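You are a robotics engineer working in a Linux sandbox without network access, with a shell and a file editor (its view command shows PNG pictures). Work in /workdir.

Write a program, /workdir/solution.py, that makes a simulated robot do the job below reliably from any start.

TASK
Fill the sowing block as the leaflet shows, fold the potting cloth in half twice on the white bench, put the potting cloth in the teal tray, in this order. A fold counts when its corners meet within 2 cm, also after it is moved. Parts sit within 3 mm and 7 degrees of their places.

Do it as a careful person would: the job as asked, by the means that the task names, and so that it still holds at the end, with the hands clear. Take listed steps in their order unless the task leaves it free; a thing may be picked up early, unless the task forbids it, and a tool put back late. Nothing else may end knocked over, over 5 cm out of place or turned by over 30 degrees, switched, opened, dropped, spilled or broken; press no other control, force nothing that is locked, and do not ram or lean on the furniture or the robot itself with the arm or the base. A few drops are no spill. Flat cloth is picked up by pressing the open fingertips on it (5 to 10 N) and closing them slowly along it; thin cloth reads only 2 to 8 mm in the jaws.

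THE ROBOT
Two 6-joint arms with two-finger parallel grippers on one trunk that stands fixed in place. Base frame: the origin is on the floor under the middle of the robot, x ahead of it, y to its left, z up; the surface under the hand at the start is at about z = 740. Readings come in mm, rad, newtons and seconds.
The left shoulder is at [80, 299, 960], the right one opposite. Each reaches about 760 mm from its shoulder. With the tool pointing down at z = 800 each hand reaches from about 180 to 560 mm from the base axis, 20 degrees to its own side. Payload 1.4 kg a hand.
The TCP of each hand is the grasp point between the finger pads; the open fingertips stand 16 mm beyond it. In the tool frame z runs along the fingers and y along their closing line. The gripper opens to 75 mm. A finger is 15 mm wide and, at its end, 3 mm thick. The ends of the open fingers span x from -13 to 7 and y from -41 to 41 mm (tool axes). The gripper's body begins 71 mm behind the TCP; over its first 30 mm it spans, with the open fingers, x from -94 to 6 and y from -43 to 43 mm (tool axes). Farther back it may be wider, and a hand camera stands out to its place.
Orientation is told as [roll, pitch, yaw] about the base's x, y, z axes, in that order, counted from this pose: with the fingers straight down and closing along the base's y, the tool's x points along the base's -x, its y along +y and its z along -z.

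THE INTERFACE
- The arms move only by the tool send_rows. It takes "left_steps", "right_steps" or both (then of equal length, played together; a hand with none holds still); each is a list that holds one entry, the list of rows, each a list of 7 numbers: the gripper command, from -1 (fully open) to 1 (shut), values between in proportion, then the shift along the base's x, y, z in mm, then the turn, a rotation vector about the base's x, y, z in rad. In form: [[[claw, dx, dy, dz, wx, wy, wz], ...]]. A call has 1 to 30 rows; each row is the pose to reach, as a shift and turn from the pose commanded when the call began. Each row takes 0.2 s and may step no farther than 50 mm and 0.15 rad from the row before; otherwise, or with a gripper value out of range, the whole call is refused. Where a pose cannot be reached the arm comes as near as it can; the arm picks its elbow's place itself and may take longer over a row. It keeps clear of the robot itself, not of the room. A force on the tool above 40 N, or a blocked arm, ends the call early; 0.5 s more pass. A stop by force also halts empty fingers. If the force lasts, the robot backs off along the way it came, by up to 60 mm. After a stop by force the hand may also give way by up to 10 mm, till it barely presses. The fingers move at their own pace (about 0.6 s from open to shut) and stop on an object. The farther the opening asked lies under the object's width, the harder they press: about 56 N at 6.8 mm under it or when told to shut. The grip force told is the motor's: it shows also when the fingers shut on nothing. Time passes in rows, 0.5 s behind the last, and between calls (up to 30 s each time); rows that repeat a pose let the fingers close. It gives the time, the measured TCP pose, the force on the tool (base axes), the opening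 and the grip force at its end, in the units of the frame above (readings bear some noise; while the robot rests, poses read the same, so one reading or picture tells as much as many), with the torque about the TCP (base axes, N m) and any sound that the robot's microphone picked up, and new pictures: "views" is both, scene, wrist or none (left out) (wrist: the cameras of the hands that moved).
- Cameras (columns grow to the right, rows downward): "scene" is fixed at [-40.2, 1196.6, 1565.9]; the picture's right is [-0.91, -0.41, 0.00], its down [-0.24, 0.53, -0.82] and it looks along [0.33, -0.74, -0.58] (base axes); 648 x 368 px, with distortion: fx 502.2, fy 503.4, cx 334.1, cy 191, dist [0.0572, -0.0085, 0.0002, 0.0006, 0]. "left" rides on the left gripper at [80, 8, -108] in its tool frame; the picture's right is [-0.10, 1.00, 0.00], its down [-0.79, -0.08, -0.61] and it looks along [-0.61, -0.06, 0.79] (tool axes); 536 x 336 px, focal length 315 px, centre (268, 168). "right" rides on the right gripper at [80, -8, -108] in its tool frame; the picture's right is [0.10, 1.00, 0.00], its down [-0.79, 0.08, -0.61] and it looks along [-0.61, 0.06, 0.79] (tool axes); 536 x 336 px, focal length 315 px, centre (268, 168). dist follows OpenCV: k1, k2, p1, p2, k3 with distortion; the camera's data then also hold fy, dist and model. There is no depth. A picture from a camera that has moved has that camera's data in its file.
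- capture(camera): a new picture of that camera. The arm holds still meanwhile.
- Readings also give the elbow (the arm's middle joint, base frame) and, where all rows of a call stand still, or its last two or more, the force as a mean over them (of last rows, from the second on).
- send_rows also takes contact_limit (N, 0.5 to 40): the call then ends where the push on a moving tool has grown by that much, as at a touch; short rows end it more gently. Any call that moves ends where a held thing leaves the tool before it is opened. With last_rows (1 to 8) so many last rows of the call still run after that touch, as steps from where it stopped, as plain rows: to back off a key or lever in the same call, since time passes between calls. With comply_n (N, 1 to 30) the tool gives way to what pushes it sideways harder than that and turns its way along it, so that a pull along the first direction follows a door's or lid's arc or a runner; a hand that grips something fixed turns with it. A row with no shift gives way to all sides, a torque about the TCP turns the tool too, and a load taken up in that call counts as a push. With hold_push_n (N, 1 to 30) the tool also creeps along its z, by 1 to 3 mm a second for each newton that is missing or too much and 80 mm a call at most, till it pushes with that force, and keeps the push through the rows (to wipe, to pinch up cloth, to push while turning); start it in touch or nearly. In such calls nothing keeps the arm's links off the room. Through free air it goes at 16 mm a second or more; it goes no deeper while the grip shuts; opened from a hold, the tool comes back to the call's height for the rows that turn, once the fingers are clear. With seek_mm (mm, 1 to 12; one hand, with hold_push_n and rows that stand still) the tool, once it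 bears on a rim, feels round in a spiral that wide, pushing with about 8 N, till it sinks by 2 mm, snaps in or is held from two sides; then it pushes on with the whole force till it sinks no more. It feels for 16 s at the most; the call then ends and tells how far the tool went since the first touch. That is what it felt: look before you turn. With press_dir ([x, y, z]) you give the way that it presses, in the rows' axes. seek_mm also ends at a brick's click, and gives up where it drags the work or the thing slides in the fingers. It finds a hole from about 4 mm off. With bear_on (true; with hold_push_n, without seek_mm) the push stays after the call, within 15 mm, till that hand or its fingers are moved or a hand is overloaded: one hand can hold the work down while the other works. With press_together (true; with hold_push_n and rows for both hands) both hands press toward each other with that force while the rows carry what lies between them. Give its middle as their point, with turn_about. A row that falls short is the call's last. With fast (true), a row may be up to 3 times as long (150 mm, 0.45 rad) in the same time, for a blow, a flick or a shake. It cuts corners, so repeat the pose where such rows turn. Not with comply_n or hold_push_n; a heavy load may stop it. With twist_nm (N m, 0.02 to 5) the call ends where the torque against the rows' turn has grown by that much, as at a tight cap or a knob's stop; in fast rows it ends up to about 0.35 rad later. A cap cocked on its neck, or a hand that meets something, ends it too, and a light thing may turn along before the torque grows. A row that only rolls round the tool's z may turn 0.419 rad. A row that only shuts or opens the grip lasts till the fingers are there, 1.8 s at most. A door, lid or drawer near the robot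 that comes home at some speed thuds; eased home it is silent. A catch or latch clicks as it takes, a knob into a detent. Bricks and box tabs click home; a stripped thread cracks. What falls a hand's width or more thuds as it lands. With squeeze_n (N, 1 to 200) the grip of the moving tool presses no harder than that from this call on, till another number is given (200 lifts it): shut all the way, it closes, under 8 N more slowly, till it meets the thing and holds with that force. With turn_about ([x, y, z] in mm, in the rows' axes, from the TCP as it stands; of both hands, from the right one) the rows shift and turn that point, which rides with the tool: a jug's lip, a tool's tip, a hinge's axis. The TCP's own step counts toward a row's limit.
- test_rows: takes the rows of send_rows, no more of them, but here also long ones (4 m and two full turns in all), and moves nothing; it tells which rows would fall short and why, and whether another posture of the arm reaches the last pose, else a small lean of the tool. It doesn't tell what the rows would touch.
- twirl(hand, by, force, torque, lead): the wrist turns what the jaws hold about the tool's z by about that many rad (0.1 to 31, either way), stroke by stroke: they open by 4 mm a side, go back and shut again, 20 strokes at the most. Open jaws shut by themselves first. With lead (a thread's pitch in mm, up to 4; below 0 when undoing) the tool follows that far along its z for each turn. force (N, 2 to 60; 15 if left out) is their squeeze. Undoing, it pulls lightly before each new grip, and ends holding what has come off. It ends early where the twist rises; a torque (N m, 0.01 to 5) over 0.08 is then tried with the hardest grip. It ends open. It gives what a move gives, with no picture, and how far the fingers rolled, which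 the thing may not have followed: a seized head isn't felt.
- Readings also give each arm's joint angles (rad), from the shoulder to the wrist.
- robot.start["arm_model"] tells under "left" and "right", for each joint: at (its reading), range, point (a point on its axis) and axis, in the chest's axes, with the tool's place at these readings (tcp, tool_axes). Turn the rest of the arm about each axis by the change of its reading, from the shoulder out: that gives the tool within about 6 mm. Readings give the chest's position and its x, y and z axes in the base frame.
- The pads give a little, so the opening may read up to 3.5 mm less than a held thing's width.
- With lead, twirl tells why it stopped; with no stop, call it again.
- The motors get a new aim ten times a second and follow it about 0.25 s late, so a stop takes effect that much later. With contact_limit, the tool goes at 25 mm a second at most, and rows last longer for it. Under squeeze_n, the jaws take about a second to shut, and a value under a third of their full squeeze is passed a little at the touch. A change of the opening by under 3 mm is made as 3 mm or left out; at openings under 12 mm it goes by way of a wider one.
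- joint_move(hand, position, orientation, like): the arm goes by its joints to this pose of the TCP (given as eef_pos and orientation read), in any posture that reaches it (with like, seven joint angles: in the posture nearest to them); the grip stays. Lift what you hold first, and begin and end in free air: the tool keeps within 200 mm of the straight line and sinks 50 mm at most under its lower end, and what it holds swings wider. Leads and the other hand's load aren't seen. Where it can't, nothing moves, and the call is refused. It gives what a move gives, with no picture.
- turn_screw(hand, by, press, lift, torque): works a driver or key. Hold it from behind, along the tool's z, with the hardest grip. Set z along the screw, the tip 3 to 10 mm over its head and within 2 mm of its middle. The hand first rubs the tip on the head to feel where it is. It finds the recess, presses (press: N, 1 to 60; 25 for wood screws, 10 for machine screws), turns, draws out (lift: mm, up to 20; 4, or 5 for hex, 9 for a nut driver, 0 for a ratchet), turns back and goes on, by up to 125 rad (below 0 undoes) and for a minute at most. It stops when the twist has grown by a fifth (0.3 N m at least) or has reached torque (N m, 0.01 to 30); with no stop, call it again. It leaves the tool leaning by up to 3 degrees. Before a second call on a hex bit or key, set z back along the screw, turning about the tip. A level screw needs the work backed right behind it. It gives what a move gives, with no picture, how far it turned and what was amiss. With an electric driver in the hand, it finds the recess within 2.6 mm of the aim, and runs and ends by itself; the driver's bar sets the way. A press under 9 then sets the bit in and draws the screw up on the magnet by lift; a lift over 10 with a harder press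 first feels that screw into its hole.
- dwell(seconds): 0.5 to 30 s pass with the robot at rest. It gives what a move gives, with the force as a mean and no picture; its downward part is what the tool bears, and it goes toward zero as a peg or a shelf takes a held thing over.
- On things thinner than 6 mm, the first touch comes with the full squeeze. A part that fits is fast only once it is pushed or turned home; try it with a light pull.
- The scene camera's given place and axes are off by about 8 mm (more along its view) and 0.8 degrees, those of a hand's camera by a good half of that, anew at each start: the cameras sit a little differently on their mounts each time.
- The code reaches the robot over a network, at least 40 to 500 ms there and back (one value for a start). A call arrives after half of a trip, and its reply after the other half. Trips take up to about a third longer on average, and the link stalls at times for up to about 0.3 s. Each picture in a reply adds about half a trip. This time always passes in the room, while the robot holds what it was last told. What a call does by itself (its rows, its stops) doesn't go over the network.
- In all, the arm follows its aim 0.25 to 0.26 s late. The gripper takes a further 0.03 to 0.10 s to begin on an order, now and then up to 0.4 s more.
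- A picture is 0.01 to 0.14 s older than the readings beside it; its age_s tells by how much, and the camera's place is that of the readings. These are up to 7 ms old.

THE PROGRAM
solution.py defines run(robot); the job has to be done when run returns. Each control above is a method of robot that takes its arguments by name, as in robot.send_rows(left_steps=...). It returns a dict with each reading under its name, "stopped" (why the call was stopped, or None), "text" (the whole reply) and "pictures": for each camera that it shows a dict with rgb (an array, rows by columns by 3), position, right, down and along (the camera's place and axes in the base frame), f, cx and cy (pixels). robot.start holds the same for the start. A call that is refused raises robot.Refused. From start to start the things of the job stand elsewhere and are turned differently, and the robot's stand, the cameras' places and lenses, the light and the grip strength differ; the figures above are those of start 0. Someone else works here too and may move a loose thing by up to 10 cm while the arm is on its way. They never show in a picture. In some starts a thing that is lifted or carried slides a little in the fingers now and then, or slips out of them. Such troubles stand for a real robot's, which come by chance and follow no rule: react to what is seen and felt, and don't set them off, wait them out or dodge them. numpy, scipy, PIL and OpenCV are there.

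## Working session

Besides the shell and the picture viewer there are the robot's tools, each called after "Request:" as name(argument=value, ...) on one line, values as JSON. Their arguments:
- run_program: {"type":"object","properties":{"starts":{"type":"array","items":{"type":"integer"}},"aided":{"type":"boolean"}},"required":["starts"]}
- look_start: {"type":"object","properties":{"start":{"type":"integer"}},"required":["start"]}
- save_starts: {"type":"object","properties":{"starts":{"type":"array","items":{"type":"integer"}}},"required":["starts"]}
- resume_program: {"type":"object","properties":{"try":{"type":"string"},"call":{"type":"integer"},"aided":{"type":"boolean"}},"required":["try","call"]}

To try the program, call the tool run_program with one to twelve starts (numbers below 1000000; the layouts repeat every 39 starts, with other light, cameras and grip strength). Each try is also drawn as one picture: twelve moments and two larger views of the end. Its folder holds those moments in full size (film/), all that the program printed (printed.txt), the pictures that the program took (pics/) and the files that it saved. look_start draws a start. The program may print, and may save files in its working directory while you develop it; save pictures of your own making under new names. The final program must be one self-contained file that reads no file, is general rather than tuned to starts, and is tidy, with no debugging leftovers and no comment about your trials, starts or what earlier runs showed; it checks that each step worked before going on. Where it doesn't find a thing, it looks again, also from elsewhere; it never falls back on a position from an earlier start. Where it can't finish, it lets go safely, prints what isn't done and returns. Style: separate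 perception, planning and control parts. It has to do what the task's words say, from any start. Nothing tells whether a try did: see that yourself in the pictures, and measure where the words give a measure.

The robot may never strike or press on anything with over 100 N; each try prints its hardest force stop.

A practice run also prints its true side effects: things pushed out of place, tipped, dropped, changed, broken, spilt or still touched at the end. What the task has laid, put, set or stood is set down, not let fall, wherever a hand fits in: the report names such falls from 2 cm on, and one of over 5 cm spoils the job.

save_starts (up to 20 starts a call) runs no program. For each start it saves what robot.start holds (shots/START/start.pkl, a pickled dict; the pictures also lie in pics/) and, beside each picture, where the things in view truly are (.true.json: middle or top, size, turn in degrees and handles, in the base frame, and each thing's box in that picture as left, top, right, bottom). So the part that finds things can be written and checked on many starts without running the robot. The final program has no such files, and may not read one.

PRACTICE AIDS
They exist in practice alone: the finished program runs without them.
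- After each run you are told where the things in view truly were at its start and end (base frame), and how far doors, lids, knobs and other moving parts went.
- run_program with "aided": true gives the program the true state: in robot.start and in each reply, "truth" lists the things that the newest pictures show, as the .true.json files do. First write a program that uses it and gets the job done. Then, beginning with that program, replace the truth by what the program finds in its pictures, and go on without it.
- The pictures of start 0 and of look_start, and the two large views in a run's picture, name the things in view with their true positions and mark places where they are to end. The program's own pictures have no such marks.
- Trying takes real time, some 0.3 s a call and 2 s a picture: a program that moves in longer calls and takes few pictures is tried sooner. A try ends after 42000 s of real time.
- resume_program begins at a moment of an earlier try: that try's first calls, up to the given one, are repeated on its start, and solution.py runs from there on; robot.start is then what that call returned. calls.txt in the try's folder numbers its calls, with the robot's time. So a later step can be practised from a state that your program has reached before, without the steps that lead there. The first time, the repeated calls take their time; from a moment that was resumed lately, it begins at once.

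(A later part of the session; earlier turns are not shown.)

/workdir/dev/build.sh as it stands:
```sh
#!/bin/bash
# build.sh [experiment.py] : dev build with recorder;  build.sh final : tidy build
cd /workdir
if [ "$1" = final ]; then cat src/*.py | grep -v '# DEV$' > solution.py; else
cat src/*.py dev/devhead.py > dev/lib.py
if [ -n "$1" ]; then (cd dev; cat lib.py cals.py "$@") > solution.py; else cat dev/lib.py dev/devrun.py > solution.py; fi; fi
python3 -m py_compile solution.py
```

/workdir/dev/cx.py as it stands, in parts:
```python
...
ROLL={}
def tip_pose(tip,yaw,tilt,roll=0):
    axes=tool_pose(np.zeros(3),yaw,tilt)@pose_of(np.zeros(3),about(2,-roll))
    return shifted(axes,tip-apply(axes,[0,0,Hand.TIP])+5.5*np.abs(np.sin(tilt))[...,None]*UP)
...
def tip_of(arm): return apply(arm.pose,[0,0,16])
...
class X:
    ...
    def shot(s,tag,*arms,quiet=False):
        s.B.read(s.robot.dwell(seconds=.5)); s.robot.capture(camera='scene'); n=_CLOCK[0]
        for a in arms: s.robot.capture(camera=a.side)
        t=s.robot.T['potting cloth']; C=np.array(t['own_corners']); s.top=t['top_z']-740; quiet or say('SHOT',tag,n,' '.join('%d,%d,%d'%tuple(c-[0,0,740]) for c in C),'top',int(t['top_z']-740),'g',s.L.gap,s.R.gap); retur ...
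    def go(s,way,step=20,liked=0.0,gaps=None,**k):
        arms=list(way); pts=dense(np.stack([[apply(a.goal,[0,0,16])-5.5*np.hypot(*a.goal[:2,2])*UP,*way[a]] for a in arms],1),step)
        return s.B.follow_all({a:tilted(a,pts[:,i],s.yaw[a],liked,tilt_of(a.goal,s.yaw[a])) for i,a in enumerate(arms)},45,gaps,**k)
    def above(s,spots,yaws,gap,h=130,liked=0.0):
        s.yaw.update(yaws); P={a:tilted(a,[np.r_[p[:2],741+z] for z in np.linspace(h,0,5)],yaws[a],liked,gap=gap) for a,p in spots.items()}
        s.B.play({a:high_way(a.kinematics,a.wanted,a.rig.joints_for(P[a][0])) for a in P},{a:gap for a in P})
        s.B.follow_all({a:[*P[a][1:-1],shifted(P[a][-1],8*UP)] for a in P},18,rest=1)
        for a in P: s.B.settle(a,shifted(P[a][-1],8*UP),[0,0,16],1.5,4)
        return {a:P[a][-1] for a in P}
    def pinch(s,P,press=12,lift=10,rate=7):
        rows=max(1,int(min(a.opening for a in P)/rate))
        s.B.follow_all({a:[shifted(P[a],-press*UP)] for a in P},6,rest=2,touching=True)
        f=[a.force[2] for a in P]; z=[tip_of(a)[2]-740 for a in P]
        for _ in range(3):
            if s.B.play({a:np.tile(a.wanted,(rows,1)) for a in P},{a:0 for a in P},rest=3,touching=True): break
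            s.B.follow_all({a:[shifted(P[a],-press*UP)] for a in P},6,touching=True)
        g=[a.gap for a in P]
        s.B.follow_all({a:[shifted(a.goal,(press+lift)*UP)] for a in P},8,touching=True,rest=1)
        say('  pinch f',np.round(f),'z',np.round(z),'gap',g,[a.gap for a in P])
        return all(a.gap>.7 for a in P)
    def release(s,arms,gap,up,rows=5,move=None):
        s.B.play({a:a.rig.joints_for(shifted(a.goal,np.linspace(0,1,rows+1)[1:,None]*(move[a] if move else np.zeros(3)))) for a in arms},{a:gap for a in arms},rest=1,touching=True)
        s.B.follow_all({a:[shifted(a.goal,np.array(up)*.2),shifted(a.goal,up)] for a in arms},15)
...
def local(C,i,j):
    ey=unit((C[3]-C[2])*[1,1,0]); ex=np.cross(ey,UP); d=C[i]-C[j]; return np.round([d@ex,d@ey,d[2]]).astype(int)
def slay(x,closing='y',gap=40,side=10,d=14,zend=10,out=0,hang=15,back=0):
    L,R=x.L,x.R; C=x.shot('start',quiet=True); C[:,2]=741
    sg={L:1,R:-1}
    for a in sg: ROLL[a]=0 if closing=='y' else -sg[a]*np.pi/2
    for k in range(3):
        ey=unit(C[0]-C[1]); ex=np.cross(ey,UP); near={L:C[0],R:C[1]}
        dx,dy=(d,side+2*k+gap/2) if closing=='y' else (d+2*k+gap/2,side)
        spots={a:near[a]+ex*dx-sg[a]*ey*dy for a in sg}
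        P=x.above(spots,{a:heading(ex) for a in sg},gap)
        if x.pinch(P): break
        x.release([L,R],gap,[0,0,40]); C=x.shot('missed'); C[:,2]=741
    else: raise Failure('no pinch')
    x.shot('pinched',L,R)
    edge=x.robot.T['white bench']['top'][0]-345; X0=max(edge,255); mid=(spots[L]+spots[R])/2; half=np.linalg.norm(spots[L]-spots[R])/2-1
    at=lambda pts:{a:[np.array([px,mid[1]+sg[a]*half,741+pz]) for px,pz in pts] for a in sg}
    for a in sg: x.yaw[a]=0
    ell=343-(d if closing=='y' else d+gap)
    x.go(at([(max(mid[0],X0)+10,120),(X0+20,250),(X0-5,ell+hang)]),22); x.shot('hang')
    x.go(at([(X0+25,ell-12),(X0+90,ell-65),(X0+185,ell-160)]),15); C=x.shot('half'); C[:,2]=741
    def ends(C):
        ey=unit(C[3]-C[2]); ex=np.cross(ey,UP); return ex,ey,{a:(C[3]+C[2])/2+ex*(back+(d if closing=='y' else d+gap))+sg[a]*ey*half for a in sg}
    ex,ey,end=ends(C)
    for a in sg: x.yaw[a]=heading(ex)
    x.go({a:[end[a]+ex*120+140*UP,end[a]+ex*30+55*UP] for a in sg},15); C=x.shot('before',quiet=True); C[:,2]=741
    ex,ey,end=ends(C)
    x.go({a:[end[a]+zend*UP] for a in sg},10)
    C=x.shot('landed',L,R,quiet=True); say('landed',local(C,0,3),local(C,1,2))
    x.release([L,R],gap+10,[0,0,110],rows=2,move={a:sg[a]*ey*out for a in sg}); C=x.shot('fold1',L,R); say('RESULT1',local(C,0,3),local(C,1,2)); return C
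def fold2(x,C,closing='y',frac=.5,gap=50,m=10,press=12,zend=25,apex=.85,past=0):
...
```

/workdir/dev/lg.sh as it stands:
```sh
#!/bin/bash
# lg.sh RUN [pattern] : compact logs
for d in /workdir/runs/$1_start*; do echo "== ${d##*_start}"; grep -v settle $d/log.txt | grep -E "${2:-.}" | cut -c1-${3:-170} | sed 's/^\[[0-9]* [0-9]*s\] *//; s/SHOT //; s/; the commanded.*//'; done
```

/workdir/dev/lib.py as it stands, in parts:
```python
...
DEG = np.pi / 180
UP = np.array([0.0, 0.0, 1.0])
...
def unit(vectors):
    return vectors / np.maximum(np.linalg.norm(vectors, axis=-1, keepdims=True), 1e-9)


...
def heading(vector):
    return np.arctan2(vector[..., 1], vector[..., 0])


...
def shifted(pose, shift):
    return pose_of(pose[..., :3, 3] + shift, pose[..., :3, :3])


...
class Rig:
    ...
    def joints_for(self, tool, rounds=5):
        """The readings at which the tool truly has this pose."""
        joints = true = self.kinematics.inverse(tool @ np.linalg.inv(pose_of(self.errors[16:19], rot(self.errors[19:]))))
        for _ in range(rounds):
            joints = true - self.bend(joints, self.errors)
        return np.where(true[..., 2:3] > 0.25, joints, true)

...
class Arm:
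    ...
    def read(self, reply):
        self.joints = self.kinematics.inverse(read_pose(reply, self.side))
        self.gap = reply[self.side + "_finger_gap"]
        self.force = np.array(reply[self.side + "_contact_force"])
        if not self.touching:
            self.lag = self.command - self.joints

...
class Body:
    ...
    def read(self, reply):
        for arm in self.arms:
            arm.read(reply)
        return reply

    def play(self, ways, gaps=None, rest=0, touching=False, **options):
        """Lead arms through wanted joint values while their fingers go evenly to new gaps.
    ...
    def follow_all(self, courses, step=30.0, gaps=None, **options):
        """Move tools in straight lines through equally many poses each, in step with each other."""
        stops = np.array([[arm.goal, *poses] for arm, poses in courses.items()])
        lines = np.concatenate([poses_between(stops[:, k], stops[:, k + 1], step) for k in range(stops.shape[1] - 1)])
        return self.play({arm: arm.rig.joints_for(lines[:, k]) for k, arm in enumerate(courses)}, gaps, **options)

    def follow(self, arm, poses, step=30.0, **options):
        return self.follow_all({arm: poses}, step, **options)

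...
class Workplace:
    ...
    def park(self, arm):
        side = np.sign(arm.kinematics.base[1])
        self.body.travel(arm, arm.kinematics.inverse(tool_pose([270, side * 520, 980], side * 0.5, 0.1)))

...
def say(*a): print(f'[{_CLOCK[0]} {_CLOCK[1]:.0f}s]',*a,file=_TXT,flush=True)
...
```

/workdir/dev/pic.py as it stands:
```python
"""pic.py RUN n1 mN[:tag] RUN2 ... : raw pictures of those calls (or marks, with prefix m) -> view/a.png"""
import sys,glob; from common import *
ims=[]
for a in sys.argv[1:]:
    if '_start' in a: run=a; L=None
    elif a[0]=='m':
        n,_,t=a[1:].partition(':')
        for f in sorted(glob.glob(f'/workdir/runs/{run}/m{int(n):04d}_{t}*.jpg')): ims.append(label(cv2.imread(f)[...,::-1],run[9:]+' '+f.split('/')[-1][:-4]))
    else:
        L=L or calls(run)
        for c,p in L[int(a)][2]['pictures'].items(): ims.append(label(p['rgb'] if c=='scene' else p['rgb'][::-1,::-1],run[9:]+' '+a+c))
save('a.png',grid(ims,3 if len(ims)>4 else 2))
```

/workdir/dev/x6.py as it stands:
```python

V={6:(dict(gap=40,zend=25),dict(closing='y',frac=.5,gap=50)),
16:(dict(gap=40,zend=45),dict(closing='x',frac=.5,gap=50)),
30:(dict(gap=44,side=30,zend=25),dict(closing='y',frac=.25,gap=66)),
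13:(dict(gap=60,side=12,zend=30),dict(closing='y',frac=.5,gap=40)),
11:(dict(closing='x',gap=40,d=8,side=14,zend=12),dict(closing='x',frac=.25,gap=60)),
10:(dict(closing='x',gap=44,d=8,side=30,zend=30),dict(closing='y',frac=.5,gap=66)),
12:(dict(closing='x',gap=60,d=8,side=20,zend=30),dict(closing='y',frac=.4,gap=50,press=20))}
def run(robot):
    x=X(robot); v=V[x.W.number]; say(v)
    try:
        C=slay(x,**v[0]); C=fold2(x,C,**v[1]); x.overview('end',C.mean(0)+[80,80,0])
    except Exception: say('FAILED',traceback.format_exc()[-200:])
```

Request:
run_program(starts=[6,16,30,13,11,10,12], aided=true)

```text
start 6: the program ran to its end; ended at 106 s after 70 calls; force stops 0; side effects: none; picture: runs/026_start6/film.png
truly, at the start (base frame, mm): sowing block middle [507.0, 291.0, 754.0], turned 82.0 degrees; red seed tube middle [374.0, 280.0, 769.0], turned -150.0 degrees; yellow seed tube middle [202.0, 419.0, 769.0], turned -90.0 degrees; blue seed tube middle [238.0, 252.0, 769.0], turned 122.0 degrees; green seed tube middle [447.0, 540.0, 769.0], turned 35.0 degrees; purple seed tube middle [292.0, 488.0, 769.0], turned -60.0 degrees; soil tamper middle [458.0, 467.0, 775.0], turned 24.0 degrees; dust blower middle [205.0, 484.0, 782.0], turned 3.0 degrees; leaf brush middle [390.0, 346.0, 781.0], turned -120.0 degrees; dropper bottle middle [319.0, 289.0, 780.0], turned 119.0 degrees; seedling dibber middle [331.0, 183.0, 784.0], turned -120.0 degrees; potting cloth middle [368.0, -44.0, 741.0], its own corners [[191.0, 123.0, 742.0], [193.0, -200.0, 741.0], [536.0, -204.0, 741.0], [534.0, 119.0, 741.0]], 100% lying open; white bench top [498.0, 0.0, 740.0], turned -90.0 degrees; teal tray top [467.0, -382.0, 744.0], turned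 -116.0 degrees
truly, at the end (base frame, mm): sowing block middle [507.0, 291.0, 754.0], turned 82.0 degrees; red seed tube middle [374.0, 280.0, 769.0], turned -150.0 degrees; yellow seed tube middle [202.0, 419.0, 769.0], turned -90.0 degrees; blue seed tube middle [238.0, 252.0, 769.0], turned 122.0 degrees; green seed tube middle [447.0, 540.0, 769.0], turned 35.0 degrees; purple seed tube middle [292.0, 488.0, 769.0], turned -60.0 degrees; dust blower middle [205.0, 484.0, 782.0], turned 3.0 degrees; leaf brush middle [390.0, 346.0, 781.0], turned -120.0 degrees; dropper bottle middle [319.0, 289.0, 780.0], turned 119.0 degrees; seedling dibber middle [331.0, 183.0, 784.0], turned -120.0 degrees; potting cloth middle [444.0, -102.0, 749.0], its own corners [[378.0, -107.0, 747.0], [366.0, -181.0, 742.0], [371.0, -196.0, 741.0], [348.0, 11.0, 741.0]], 31% lying open; teal tray top [467.0, -382.0, 744.0], turned -116.0 degrees; teal tray middle [467.0, -382.0, 752.0], turned -116.0 degrees

start 16: the program ran to its end; ended at 112 s after 76 calls; force stops 0; side effects: none; picture: runs/026_start16/film.png
truly, at the start (base frame, mm): sowing block middle [499.0, 247.0, 754.0], turned -96.0 degrees; red seed tube middle [197.0, 170.0, 769.0], turned -68.0 degrees; yellow seed tube middle [308.0, 392.0, 769.0], turned 50.0 degrees; blue seed tube middle [356.0, 390.0, 769.0], turned -172.0 degrees; green seed tube middle [210.0, 452.0, 769.0], turned -107.0 degrees; purple seed tube middle [184.0, 294.0, 769.0], turned -54.0 degrees; soil tamper middle [307.0, 143.0, 775.0], turned 129.0 degrees; dust blower middle [359.0, 301.0, 782.0], turned -43.0 degrees; leaf brush middle [221.0, 356.0, 781.0], turned 102.0 degrees; dropper bottle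 middle [277.0, 293.0, 780.0], turned -9.0 degrees; seedling dibber middle [312.0, 219.0, 784.0], turned -116.0 degrees; potting cloth middle [379.0, -95.0, 741.0], its own corners [[187.0, 54.0, 742.0], [221.0, -268.0, 741.0], [562.0, -238.0, 741.0], [528.0, 84.0, 741.0]], 100% lying open; white bench top [498.0, -50.0, 740.0], turned -90.0 degrees; teal tray top [497.0, -458.0, 744.0], turned -101.0 degrees
truly, at the end (base frame, mm): sowing block middle [499.0, 247.0, 754.0], turned -96.0 degrees; red seed tube middle [197.0, 170.0, 769.0], turned -68.0 degrees; yellow seed tube middle [308.0, 392.0, 769.0], turned 50.0 degrees; blue seed tube middle [356.0, 390.0, 769.0], turned -172.0 degrees; green seed tube middle [210.0, 452.0, 769.0], turned -107.0 degrees; purple seed tube middle [184.0, 294.0, 769.0], turned -54.0 degrees; soil tamper middle [307.0, 143.0, 775.0], turned 129.0 degrees; dust blower middle [359.0, 301.0, 782.0], turned -43.0 degrees; leaf brush middle [221.0, 356.0, 781.0], turned 102.0 degrees; dropper bottle middle [277.0, 293.0, 780.0], turned -9.0 degrees; seedling dibber middle [312.0, 219.0, 784.0], turned -116.0 degrees; potting cloth middle [430.0, -185.0, 748.0], its own corners [[389.0, -178.0, 748.0], [351.0, -269.0, 743.0], [367.0, -272.0, 741.0], [342.0, -91.0, 741.0]], 28% lying open; white bench top [498.0, -50.0, 740.0], turned -90.0 degrees; teal tray top [497.0, -458.0, 744.0], turned -101.0 degrees; teal tray middle [497.0, -458.0, 752.0], turned -101.0 degrees; potted blunt-leaved haworthia middle [778.0, -390.0, 778.0], turned -95.0 degrees

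start 30: the program ran to its end; ended at 114 s after 71 calls; force stops 0; side effects: none; picture: runs/026_start30/film.png
truly, at the start (base frame, mm): sowing block middle [552.0, 238.0, 754.0], turned -86.0 degrees; red seed tube middle [283.0, 139.0, 769.0], turned -175.0 degrees; yellow seed tube middle [307.0, 356.0, 769.0], turned -33.0 degrees; blue seed tube middle [349.0, 302.0, 769.0], turned -23.0 degrees; green seed tube middle [221.0, 277.0, 769.0], turned -140.0 degrees; purple seed tube middle [436.0, 447.0, 769.0], turned 103.0 degrees; soil tamper middle [375.0, 125.0, 775.0], turned -121.0 degrees; dust blower middle [440.0, 375.0, 782.0], turned -112.0 degrees; leaf brush middle [372.0, 508.0, 781.0], turned -68.0 degrees; dropper bottle middle [287.0, 218.0, 780.0], turned -93.0 degrees; seedling dibber middle [404.0, 199.0, 784.0], turned 92.0 degrees; potting cloth middle [474.0, -86.0, 741.0], its own corners [[271.0, 48.0, 742.0], [330.0, -271.0, 741.0], [667.0, -215.0, 741.0], [609.0, 104.0, 741.0]], 100% lying open; white bench top [548.0, -50.0, 740.0], turned -90.0 degrees; teal tray top [526.0, -365.0, 744.0], turned -91.0 degrees
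truly, at the end (base frame, mm): sowing block middle [552.0, 238.0, 754.0], turned -86.0 degrees; red seed tube middle [283.0, 139.0, 769.0], turned -175.0 degrees; blue seed tube middle [349.0, 302.0, 769.0], turned -23.0 degrees; green seed tube middle [221.0, 277.0, 769.0], turned -140.0 degrees; purple seed tube middle [436.0, 447.0, 769.0], turned 103.0 degrees; soil tamper middle [375.0, 125.0, 775.0], turned -121.0 degrees; dust blower middle [440.0, 375.0, 782.0], turned -112.0 degrees; leaf brush middle [372.0, 508.0, 781.0], turned -68.0 degrees; dropper bottle middle [287.0, 218.0, 780.0], turned -93.0 degrees; seedling dibber middle [404.0, 199.0, 784.0], turned 92.0 degrees; potting cloth middle [471.0, -96.0, 755.0], its own corners [[390.0, -68.0, 741.0], [423.0, -122.0, 743.0], [419.0, -179.0, 748.0], [405.0, -54.0, 741.0]], 24% lying open; teal tray middle [507.0, -307.0, 753.0], turned -130.0 degrees

start 13: the program ran to its end; ended at 103 s after 60 calls; force stops 0; side effects: none; picture: runs/026_start13/film.png
truly, at the start (base frame, mm): sowing block middle [623.0, 280.0, 754.0], turned -88.0 degrees; red seed tube middle [672.0, 474.0, 769.0], turned 107.0 degrees; yellow seed tube middle [474.0, 239.0, 769.0], turned 177.0 degrees; blue seed tube middle [526.0, 207.0, 769.0], turned 41.0 degrees; green seed tube middle [496.0, 316.0, 769.0], turned -158.0 degrees; purple seed tube middle [453.0, 480.0, 769.0], turned 36.0 degrees; soil tamper middle [341.0, 192.0, 775.0], turned -159.0 degrees; dust blower middle [434.0, 379.0, 782.0], turned -24.0 degrees; leaf brush middle [400.0, 163.0, 781.0], turned -118.0 degrees; dropper bottle middle [465.0, 160.0, 780.0], turned 138.0 degrees; seedling dibber middle [386.0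, 468.0, 784.0], turned -163.0 degrees; potting cloth middle [562.0, -51.0, 741.0], its own corners [[371.0, 99.0, 742.0], [403.0, -223.0, 741.0], [744.0, -195.0, 741.0], [712.0, 127.0, 741.0]], 100% lying open; white bench top [648.0, 0.0, 740.0], turned -90.0 degrees; teal tray top [611.0, -352.0, 744.0], turned -95.0 degrees
truly, at the end (base frame, mm): sowing block middle [623.0, 280.0, 754.0], turned -88.0 degrees; red seed tube middle [672.0, 474.0, 769.0], turned 107.0 degrees; yellow seed tube middle [474.0, 239.0, 769.0], turned 177.0 degrees; blue seed tube middle [526.0, 207.0, 769.0], turned 41.0 degrees; green seed tube middle [496.0, 316.0, 769.0], turned -158.0 degrees; purple seed tube middle [453.0, 480.0, 769.0], turned 36.0 degrees; soil tamper middle [341.0, 192.0, 775.0], turned -159.0 degrees; dust blower middle [434.0, 379.0, 782.0], turned -24.0 degrees; leaf brush middle [400.0, 163.0, 781.0], turned -118.0 degrees; dropper bottle middle [465.0, 160.0, 780.0], turned 138.0 degrees; potting cloth middle [464.0, -109.0, 749.0], its own corners [[418.0, -97.0, 745.0], [407.0, -151.0, 742.0], [378.0, -203.0, 741.0], [377.0, -7.0, 741.0]], 32% lying open; white bench top [648.0, 0.0, 740.0], turned -90.0 degrees; teal tray top [611.0, -352.0, 744.0], turned -95.0 degrees; teal tray middle [611.0, -352.0, 752.0], turned -95.0 degrees

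start 11: the program ran to its end; ended at 69 s after 30 calls; force stops 0; side effects: none; picture: runs/026_start11/film.png
truly, at the start (base frame, mm): sowing block middle [598.0, 337.0, 754.0], turned -72.0 degrees; red seed tube middle [437.0, 446.0, 769.0], turned 99.0 degrees; yellow seed tube middle [401.0, 359.0, 769.0], turned -3.0 degrees; blue seed tube middle [552.0, 142.0, 769.0], turned 13.0 degrees; green seed tube middle [464.0, 218.0, 769.0], turned -7.0 degrees; purple seed tube middle [344.0, 147.0, 769.0], turned 26.0 degrees; soil tamper middle [332.0, 318.0, 775.0], turned -93.0 degrees; dust blower middle [287.0, 375.0, 782.0], turned 103.0 degrees; leaf brush middle [390.0, 304.0, 781.0], turned -36.0 degrees; dropper bottle middle [473.0, 120.0, 780.0], turned 164.0 degrees; seedling dibber middle [300.0, 211.0, 784.0], turned 17.0 degrees; potting cloth middle [457.0, -96.0, 741.0], its own corners [[272.0, 62.0, 742.0], [291.0, -261.0, 741.0], [634.0, -247.0, 741.0], [614.0, 76.0, 741.0]], 100% lying open; white bench top [598.0, -50.0, 740.0], turned -90.0 degrees; teal tray top [582.0, -432.0, 744.0], turned -78.0 degrees
truly, at the end (base frame, mm): sowing block middle [598.0, 337.0, 754.0], turned -72.0 degrees; red seed tube middle [437.0, 446.0, 769.0], turned 99.0 degrees; yellow seed tube middle [401.0, 359.0, 769.0], turned -3.0 degrees; blue seed tube middle [552.0, 142.0, 769.0], turned 13.0 degrees; green seed tube middle [464.0, 218.0, 769.0], turned -7.0 degrees; purple seed tube middle [344.0, 147.0, 769.0], turned 26.0 degrees; soil tamper middle [332.0, 318.0, 775.0], turned -93.0 degrees; dust blower middle [287.0, 375.0, 782.0], turned 103.0 degrees; leaf brush middle [390.0, 304.0, 781.0], turned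 -36.0 degrees; dropper bottle middle [473.0, 120.0, 780.0], turned 164.0 degrees; seedling dibber middle [300.0, 211.0, 784.0], turned 17.0 degrees; potting cloth middle [427.0, -92.0, 741.0], its own corners [[262.0, 64.0, 741.0], [264.0, -253.0, 741.0], [604.0, -240.0, 741.0], [577.0, 82.0, 741.0]], 100% lying open; white bench top [598.0, -50.0, 740.0], turned -90.0 degrees; teal tray top [582.0, -432.0, 744.0], turned -78.0 degrees; teal tray middle [582.0, -432.0, 752.0], turned -78.0 degrees

start 10: the program ran to its end; ended at 112 s after 71 calls; force stops 0; side effects: none; picture: runs/026_start10/film.png
truly, at the start (base frame, mm): sowing block middle [654.0, 307.0, 754.0], turned -89.0 degrees; red seed tube middle [458.0, 360.0, 769.0], turned -51.0 degrees; yellow seed tube middle [438.0, 460.0, 769.0], turned 93.0 degrees; blue seed tube middle [549.0, 376.0, 769.0], turned 30.0 degrees; green seed tube middle [401.0, 335.0, 769.0], turned 91.0 degrees; purple seed tube middle [388.0, 422.0, 769.0], turned -106.0 degrees; soil tamper middle [553.0, 217.0, 775.0], turned -178.0 degrees; dust blower middle [352.0, 210.0, 782.0], turned 31.0 degrees; leaf brush middle [555.0, 131.0, 781.0], turned 130.0 degrees; dropper bottle middle [345.0, 124.0, 780.0], turned -105.0 degrees; seedling dibber middle [463.0, 202.0, 784.0], turned -110.0 degrees; potting cloth middle [584.0, -90.0, 741.0], its own corners [[400.0, 69.0, 742.0], [417.0, -254.0, 741.0], [760.0, -241.0, 741.0], [740.0, 78.0, 752.0]], 100% lying open; white bench top [648.0, -50.0, 740.0], turned -90.0 degrees; teal tray top [594.0, -419.0, 744.0], turned -84.0 degrees; black point tile middle [351.0, 856.0, 766.0], turned -90.0 degrees
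truly, at the end (base frame, mm): sowing block middle [654.0, 307.0, 754.0], turned -89.0 degrees; red seed tube middle [458.0, 360.0, 769.0], turned -51.0 degrees; yellow seed tube middle [438.0, 460.0, 769.0], turned 93.0 degrees; blue seed tube middle [549.0, 376.0, 769.0], turned 30.0 degrees; green seed tube middle [401.0, 335.0, 769.0], turned 91.0 degrees; purple seed tube middle [388.0, 422.0, 769.0], turned -106.0 degrees; soil tamper middle [553.0, 217.0, 775.0], turned -178.0 degrees; dust blower middle [352.0, 210.0, 782.0], turned 31.0 degrees; leaf brush middle [555.0, 131.0, 781.0], turned 130.0 degrees; dropper bottle middle [345.0, 124.0, 780.0], turned -105.0 degrees; seedling dibber middle [463.0, 202.0, 784.0], turned -110.0 degrees; potting cloth middle [385.0, -190.0, 749.0], its own corners [[324.0, -161.0, 747.0], [312.0, -227.0, 743.0], [306.0, -229.0, 741.0], [351.0, -167.0, 747.0]], 23% lying open; white bench top [648.0, -50.0, 740.0], turned -90.0 degrees; teal tray top [594.0, -419.0, 744.0], turned -84.0 degrees; teal tray middle [594.0, -419.0, 752.0], turned -84.0 degrees

start 12: the program ran to its end; ended at 95 s after 62 calls; force stops 0; side effects: none; picture: runs/026_start12/film.png
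truly, at the start (base frame, mm): sowing block middle [676.0, 299.0, 754.0], turned -73.0 degrees; red seed tube middle [481.0, 439.0, 769.0], turned 110.0 degrees; yellow seed tube middle [379.0, 232.0, 769.0], turned 161.0 degrees; blue seed tube middle [474.0, 162.0, 769.0], turned 109.0 degrees; green seed tube middle [332.0, 110.0, 769.0], turned 102.0 degrees; purple seed tube middle [336.0, 291.0, 769.0], turned 71.0 degrees; soil tamper middle [529.0, 166.0, 775.0], turned 84.0 degrees; dust blower middle [478.0, 251.0, 782.0], turned -126.0 degrees; leaf brush middle [537.0, 346.0, 781.0], turned -121.0 degrees; dropper bottle middle [431.0, 111.0, 780.0], turned -172.0 degrees; seedling dibber middle [367.0, 346.0, 784.0], turned 129.0 degrees; potting cloth middle [532.0, -103.0, 741.0], its own corners [[341.0, 47.0, 742.0], [373.0, -275.0, 741.0], [714.0, -247.0, 741.0], [682.0, 75.0, 741.0]], 100% lying open; white bench top [648.0, -50.0, 740.0], turned -90.0 degrees; teal tray top [624.0, -404.0, 744.0], turned -89.0 degrees
truly, at the end (base frame, mm): sowing block middle [676.0, 299.0, 754.0], turned -73.0 degrees; red seed tube middle [481.0, 439.0, 769.0], turned 110.0 degrees; yellow seed tube middle [379.0, 232.0, 769.0], turned 161.0 degrees; blue seed tube middle [474.0, 162.0, 769.0], turned 109.0 degrees; green seed tube middle [332.0, 110.0, 769.0], turned 102.0 degrees; purple seed tube middle [336.0, 291.0, 769.0], turned 71.0 degrees; soil tamper middle [529.0, 166.0, 775.0], turned 84.0 degrees; dust blower middle [478.0, 251.0, 782.0], turned -126.0 degrees; leaf brush middle [537.0, 346.0, 781.0], turned -121.0 degrees; dropper bottle middle [431.0, 111.0, 780.0], turned -172.0 degrees; seedling dibber middle [367.0, 346.0, 784.0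], turned 129.0 degrees; potting cloth middle [411.0, -185.0, 751.0], its own corners [[353.0, -174.0, 742.0], [355.0, -255.0, 743.0], [302.0, -257.0, 741.0], [451.0, -83.0, 741.0]], 27% lying open; white bench top [648.0, -50.0, 740.0], turned -90.0 degrees; teal tray top [624.0, -404.0, 744.0], turned -89.0 degrees; teal tray middle [624.0, -404.0, 752.0], turned -89.0 degrees
```

```bash
cd /workdir; dev/lg.sh 026
```

```text
== 10
({'closing': 'x', 'gap': 44, 'd': 8, 'side': 30, 'zend': 30}, {'closing': 'y', 'frac': 0.5, 'gap': 66})
STOP stopped in row 5 (right hand): the held thing left the tool
pinch f [6. 6.] z [2. 1.] gap [0.0, 2.1] [0.0, 2.1]
missed 14 400,61,3 410,-254,2 739,-261,1 737,61,8 top 17 g 44.1 44.1
pinch f [5. 8.] z [2. 1.] gap [2.1, 2.4] [2.1, 2.4]
pinched 22 418,62,2 420,-245,5 727,-257,1 718,65,1 top 29 g 2.1 2.4
hang 27 288,63,290 276,-243,294 291,-260,19 317,60,22 top 322 g 2.1 2.4
half 30 479,64,120 470,-242,126 305,-257,1 348,47,1 top 150 g 2.1 2.4
landed [39 -2 17] [33 12 24]
fold1 42 373,53,5 297,-252,3 290,-256,1 347,61,1 top 33 g 54.3 54.3
RESULT1 [27 -3  4] [6 5 2]
pinch f [6.] z [3.] gap [3.6] [3.6]
pinched2 53 381,71,1 313,-223,3 306,-228,1 376,65,1 top 37 g 54.3 3.6
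apex2 57 375,-44,81 313,-223,3 306,-228,1 375,-89,48 top 125 g 54.3 3.6
landed2 61 344,-157,9 313,-227,4 306,-229,1 358,-170,6 top 53 g 54.3 3.6
fold2 66 324,-161,7 312,-227,3 306,-229,1 351,-167,7 top 39 g 54.3 74.4
RESULT2 [12. 66.  4.] [45. 62.  6.] max 77.0
end 70 324,-161,7 312,-227,3 306,-229,1 351,-167,7 top 39 g 54.3 0.0
== 11
({'closing': 'x', 'gap': 40, 'd': 8, 'side': 14, 'zend': 12}, {'closing': 'x', 'frac': 0.25, 'gap': 60})
pinch f [10. 16.] z [4. 3.] gap [1.6, 0.0] [1.6, 0.0]
missed 11 271,62,2 284,-252,1 625,-246,1 603,77,1 top 7 g 39.5 39.8
pinch f [ 9. 15.] z [3. 3.] gap [2.3, 0.0] [2.3, 0.0]
missed 21 268,63,1 274,-252,1 615,-242,1 589,81,1 top 14 g 39.5 40.0
pinch f [ 9. 17.] z [3. 3.] gap [8.8, 0.0] [2.6, 0.0]
missed 30 262,64,1 264,-253,1 604,-240,1 577,82,1 top 12 g 40.0 39.8
FAILED =fold2(x,C,**v[1]); x.overview('end',C.mean(0)+[80,80,0])
  File "solution.py", line 1648, in slay
    else: raise Failure('no pinch')
          ^^^^^^^^^^^^^^^^^^^^^^^^^
<run_path>.Failure: no pinch
== 12
({'closing': 'x', 'gap': 60, 'd': 8, 'side': 20, 'zend': 30}, {'closing': 'y', 'frac': 0.4, 'gap': 50, 'press': 20})
pinch f [7. 9.] z [3. 3.] gap [8.7, 2.3] [2.5, 2.3]
pinched 12 367,47,4 397,-274,1 691,-228,1 629,89,1 top 32 g 2.5 2.3
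hang 17 290,50,270 297,-270,273 321,-272,3 297,48,7 top 307 g 2.5 2.3
half 20 479,50,100 485,-269,96 311,-268,1 317,49,1 top 131 g 2.5 2.3
landed [56  2 18] [65 -1 13]
fold1 32 368,45,3 376,-273,2 323,-268,1 348,49,1 top 32 g 69.5 70.3
RESULT1 [20 -2  2] [53 -1  1]
STOP stopped in row 5 (right hand): the held thing left the tool
pinch f [9.] z [4.] gap [2.1] [2.1]
pinched2 44 380,57,1 361,-254,3 304,-257,1 354,56,1 top 30 g 69.5 2.1
apex2 48 403,-53,48 360,-254,3 304,-257,1 435,8,5 top 114 g 69.5 2.1
landed2 52 357,-177,2 355,-255,3 302,-257,1 453,-84,1 top 56 g 69.5 2.1
fold2 57 353,-174,2 355,-255,3 302,-257,1 451,-83,1 top 55 g 69.5 60.1
RESULT2 [-2. 81. -1.] [149. 174.   0.] max 229.0
end 61 353,-174,2 355,-255,3 302,-257,1 451,-83,1 top 55 g 69.5 0.0
== 13
({'gap': 60, 'side': 12, 'zend': 30}, {'closing': 'y', 'frac': 0.5, 'gap': 40})
STOP stopped in row 7 (right hand): the held thing left the tool
pinch f [6. 7.] z [2. 2.] gap [2.3, 2.4] [2.3, 2.4]
pinched 12 374,58,1 403,-200,1 740,-198,1 706,124,1 top 22 g 2.3 2.4
hang 17 291,49,320 304,-156,313 330,-216,60 332,105,83 top 367 g 2.3 2.4
half 20 474,53,151 477,-157,137 377,-212,1 413,109,2 top 191 g 2.3 2.4
landed [ -1 -48  10] [12 52  2]
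fold1 32 380,83,2 403,-153,2 376,-212,1 413,109,2 top 41 g 70.4 70.4
RESULT1 [-30 -30   0] [20 62  1]
pinch f [6.] z [5.] gap [2.0] [2.0]
pinched2 42 402,99,6 406,-142,2 379,-201,1 418,114,2 top 40 g 70.4 2.0
apex2 46 419,-17,45 406,-142,2 379,-201,1 420,113,12 top 98 g 70.4 2.0
landed2 50 423,-105,5 408,-151,2 378,-203,1 377,-6,1 top 44 g 70.4 2.0
fold2 55 418,-97,5 407,-151,2 378,-203,1 377,-7,1 top 41 g 70.4 50.0
RESULT2 [11. 54.  3.] [ -1. 196.   0.] max 196.0
end 59 418,-97,5 407,-151,2 378,-203,1 377,-7,1 top 41 g 70.4 0.0
== 16
({'gap': 40, 'zend': 45}, {'closing': 'x', 'frac': 0.5, 'gap': 50})
STOP stopped in row 4 (left hand): the held thing left the tool
pinch f [12. 13.] z [5. 4.] gap [0.0, 2.4] [0.0, 2.4]
missed 15 178,32,1 216,-269,1 550,-249,1 517,73,1 top 13 g 40.2 40.2
pinch f [11. 11.] z [5. 4.] gap [2.4, 2.4] [2.4, 2.4]
pinched 25 182,6,1 212,-247,1 539,-258,1 512,65,1 top 27 g 2.4 2.4
hang 30 253,-2,321 249,-243,325 280,-285,94 275,35,92 top 377 g 2.4 2.4
half 33 429,1,149 435,-241,148 367,-276,1 352,47,1 top 195 g 2.4 2.4
landed [  2 -42  24] [10 39 25]
fold1 45 325,32,2 364,-262,3 368,-276,1 351,47,1 top 26 g 50.2 50.2
RESULT1 [-27 -14   1] [-3 14  2]
pinch f [4.] z [3.] gap [2.2] [2.2]
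pinched2 58 341,45,3 363,-258,3 367,-272,1 361,49,1 top 26 g 50.2 2.2
apex2 62 418,-73,31 363,-258,3 367,-272,1 335,-19,1 top 126 g 50.2 2.2
landed2 66 417,-167,8 352,-267,2 367,-272,1 342,-92,1 top 41 g 50.2 2.2
fold2 71 389,-178,8 351,-269,3 367,-272,1 342,-91,1 top 42 g 50.2 60.2
RESULT2 [38. 91.  5.] [-25. 181.   0.] max 183.0
end 75 389,-178,8 351,-269,3 367,-272,1 342,-91,1 top 42 g 50.2 0.0
== 30
({'gap': 44, 'side': 30, 'zend': 25}, {'closing': 'y', 'frac': 0.25, 'gap': 66})
pinch f [ 9. 11.] z [3. 2.] gap [0.0, 2.2] [0.0, 2.2]
missed 13 270,26,7 330,-261,1 663,-220,1 603,98,1 top 18 g 43.9 44.3
pinch f [7. 9.] z [3. 2.] gap [2.2, 3.1] [2.2, 3.1]
pinched 23 277,-11,6 326,-229,1 652,-222,1 595,95,1 top 30 g 2.2 3.1
hang 28 254,-18,315 253,-201,313 330,-198,83 276,38,99 top 379 g 2.2 3.1
half 31 431,-19,140 426,-181,141 416,-187,1 383,37,2 top 195 g 2.2 3.1
landed [  6 -24   1] [21 50 -2]
fold1 43 377,18,3 424,-127,3 419,-179,7 364,39,2 top 54 g 54.2 54.2
RESULT1 [  7 -24   1] [18 49 -4]
pinch f [5.] z [3.] gap [8.5] [3.1]
pinched2 53 375,5,3 423,-122,3 418,-176,8 378,26,1 top 42 g 54.2 3.1
apex2 57 389,-55,9 423,-122,3 418,-177,8 393,-36,1 top 58 g 54.2 3.1
landed2 61 398,-83,4 423,-122,3 418,-177,8 414,-66,1 top 55 g 54.2 3.1
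fold2 66 390,-68,1 423,-122,3 419,-179,8 405,-54,1 top 45 g 54.2 74.9
RESULT2 [-33.  54.  -2.] [-14. 125.  -7.] max 126.0
end 70 390,-68,1 423,-122,3 419,-179,8 405,-54,1 top 45 g 54.2 0.0
== 6
({'gap': 40, 'zend': 25}, {'closing': 'y', 'frac': 0.5, 'gap': 50})
pinch f [11. 16.] z [6. 3.] gap [0.0, 2.2] [0.0, 2.2]
missed 12 180,103,2 191,-204,1 529,-209,1 521,115,1 top 13 g 40.0 39.5
pinch f [10. 16.] z [6. 3.] gap [2.4, 2.4] [2.4, 2.4]
pinched 21 179,78,1 190,-177,1 522,-207,1 514,116,1 top 26 g 2.4 2.4
hang 26 254,71,325 252,-172,327 284,-202,87 267,119,108 top 382 g 2.4 2.2
half 29 431,70,148 427,-174,152 370,-211,1 381,110,2 top 191 g 2.4 2.2
landed [  5 -40   1] [ 5 38  8]
fold1 41 366,95,4 372,-193,3 370,-211,1 383,111,2 top 23 g 50.4 50.4
RESULT1 [-16 -17   2] [ 1 18  2]
pinch f [6.] z [5.] gap [2.0] [2.0]
pinched2 52 398,123,14 373,-182,3 371,-196,1 390,121,2 top 23 g 50.4 2.0
apex2 56 405,5,75 373,-182,3 371,-196,1 392,121,8 top 114 g 50.4 2.0
landed2 60 407,-100,35 372,-182,3 371,-196,1 353,17,1 top 63 g 50.4 2.0
fold2 65 378,-107,7 366,-181,2 371,-196,1 348,11,1 top 39 g 50.4 59.9
RESULT2 [12. 74.  5.] [-23. 207.   0.] max 208.0
end 69 378,-107,7 366,-181,2 371,-196,1 348,11,1 top 39 g 50.4 0.0
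```

```bash
cd /workdir/dev; python3 pic.py 026_start10 23 24 37 38 43 44 54 58 62
```

```text
(no output)
```

View /workdir/view/a.png

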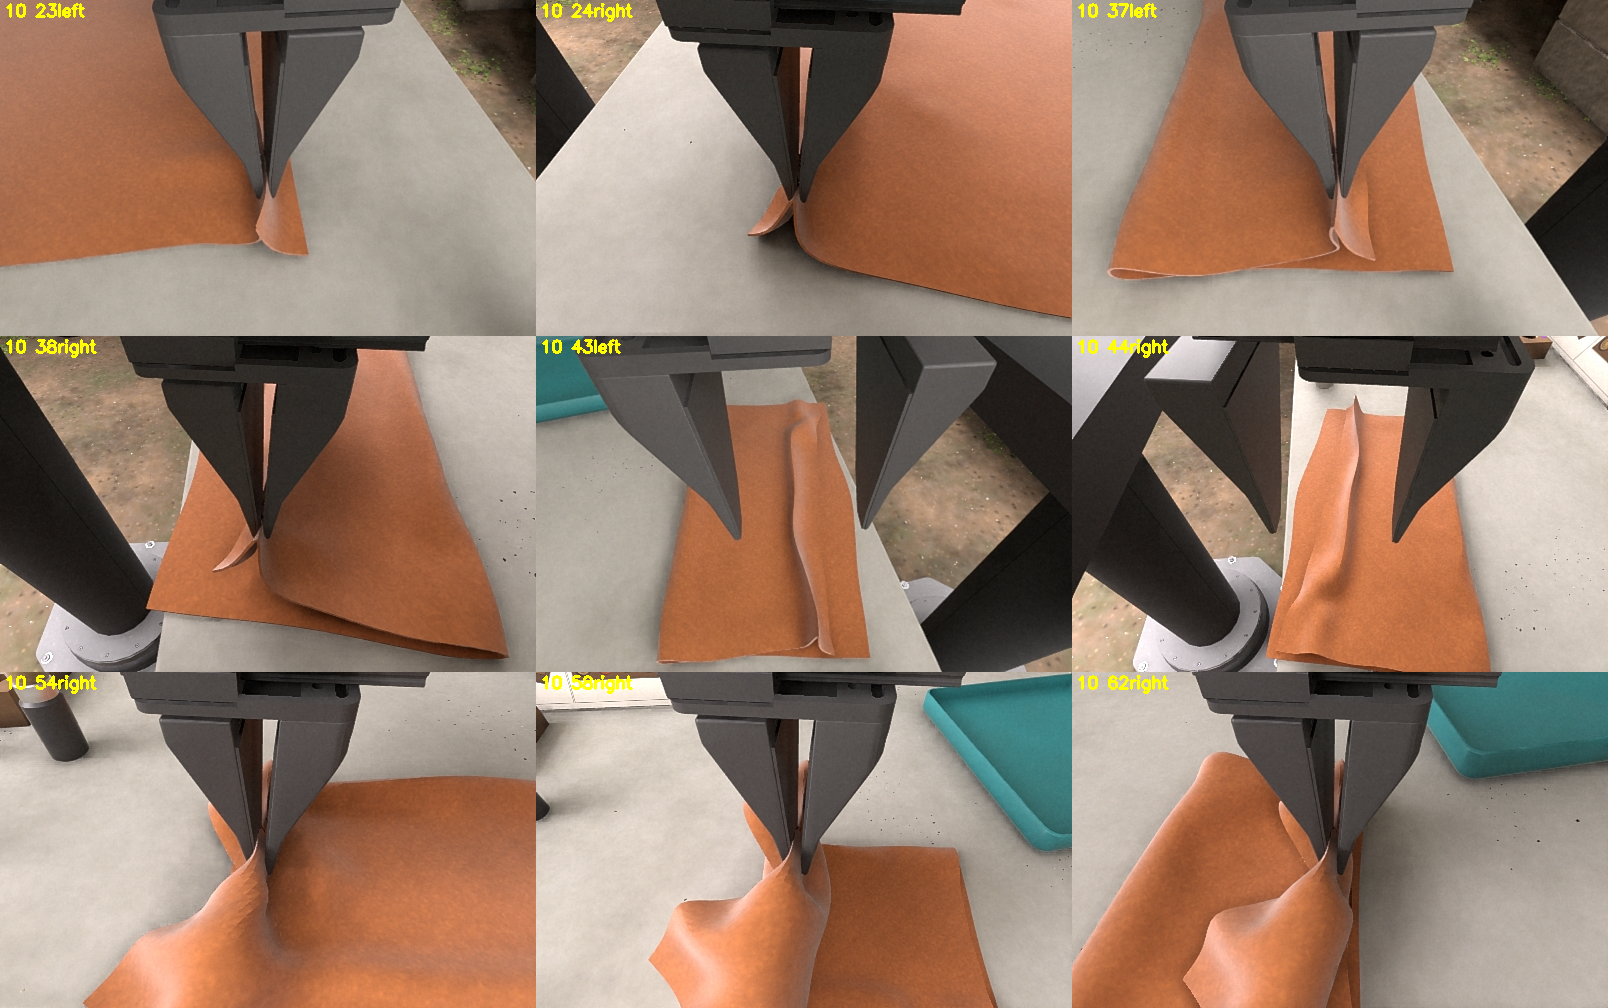

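```bash
cd /workdir; python3 - <<'E'
s=open('dev/cx.py').read()
a=s.index('    def pinch'); b=s.index('    def release')
s=s[:a]+'''    def pinch(s,P,press=12,lift=10,rate=7,mode='steps',push=7):
        rows=max(1,int(min(a.opening for a in P)/rate))
        s.B.follow_all({a:[shifted(P[a],-press*UP)] for a in P},6,rest=2,touching=True)
        f=[a.force[2] for a in P]; z=[tip_of(a)[2]-740 for a in P]; t=_CLOCK[1]
        for _ in range(3):
            way=lambda a,n:a.rig.joints_for(shifted(a.goal,np.arange(1,n+1)[:,None]%2*.3*UP)) if mode=='smooth' else np.tile(a.wanted,(n,1))
            n=1 if mode in('fast','soft') else rows
            k=dict(hold_push_n=push) if mode=='hold' else dict(squeeze_n=6) if mode=='soft' else {}
            if s.B.play({a:way(a,n) for a in P},{a:0 for a in P},rest=3,touching=True,**k): break
            s.B.follow_all({a:[shifted(P[a],-press*UP)] for a in P},6,touching=True)
        g=[a.gap for a in P]; t=_CLOCK[1]-t
        if mode=='soft': s.B.play({a:way(a,1) for a in P},{a:0 for a in P},rest=2,touching=True,squeeze_n=200)
        s.B.follow_all({a:[shifted(P[a],lift*UP)] for a in P},8,touching=True,rest=1)
        say('  pinch f',np.round(f),'z',np.round(z),'t',round(t,1),'gap',g,[a.gap for a in P])
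        return all(a.gap>.7 for a in P)
'''+s[b:]
s=s.replace("hang=15,back=0):","hang=15,back=0,lean=0,mode='steps',opento=None):").replace("        if x.pinch(P): break\n        x.release([L,R]","        if x.pinch(P,mode=mode): break\n        x.release([L,R]")
s=s.replace("x.go({a:[end[a]+zend*UP] for a in sg},10)","""x.go({a:[end[a]+max(zend,8)*UP] for a in sg},10)
    if zend<8: x.B.follow_all({a:[tip_pose(end[a]+zend*UP,heading(ex),np.array(lean*DEG),ROLL[a])] for a in sg},6,rest=1,touching=True)""")
s=s.replace("x.release([L,R],gap+10,[0,0,110],rows=2,move={a:sg[a]*ey*out for a in sg})","x.release([L,R],opento or gap+10,[0,0,110],rows=6,move={a:(sg[a]*ey if closing=='y' else -ex)*out for a in sg})")
s+='''
def trials(x,C,T):
    R=x.R; x.W.park(x.L); ROLL[R]=0
    for k,(gap,press,mode) in enumerate(T):
        C[:,2]=741; ey=unit(C[3]-C[2]); ex=np.cross(ey,UP); spot=(C[3]+C[2])/2+ey*(-100,-20,60)[k%3]+ex*(45 if k%6<3 else 70)
        P=x.above({R:spot},{R:heading(ex)},gap,h=70); say('TRIAL',gap,press,mode)
        x.pinch(P,press,lift=45,mode=mode); x.shot('t',R,quiet=True)
        x.B.follow(R,[shifted(P[R],-5*UP)],12,touching=True); x.release([R],min(gap+10,75),[0,0,60],rows=3); C=x.shot('',quiet=True); say('    ',local(C,0,3),local(C,1,2))
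'''
open('dev/cx.py','w').write(s)
open('dev/x6.py','w').write('''
V={10:(dict(closing='x',gap=48,d=14,side=25,zend=-6,out=24,mode='hold'),[(50,12,'hold'),(75,12,'hold'),(50,12,'soft'),(75,12,'soft'),(62,12,'hold'),(40,12,'hold')]),
12:(dict(closing='x',gap=48,d=14,side=25,zend=-6,out=24,lean=-3,mode='smooth'),[(50,12,'smooth'),(75,12,'smooth'),(50,12,'fast'),(75,12,'fast'),(62,12,'smooth'),(75,12,'steps')]),
13:(dict(closing='x',gap=48,d=14,side=25,zend=0,out=24,mode='soft'),[(50,5,'smooth'),(75,5,'smooth'),(50,30,'smooth'),(75,30,'smooth'),(62,45,'smooth'),(40,45,'smooth')])}
def run(robot):
    x=X(robot); v=V[x.W.number]; say(v[0])
    try:
        C=slay(x,**v[0]); trials(x,C,v[1])
    except Exception: say('FAILED',traceback.format_exc()[-200:])
''')
E
dev/build.sh cx.py x6.py
```

```text
(no output)
```

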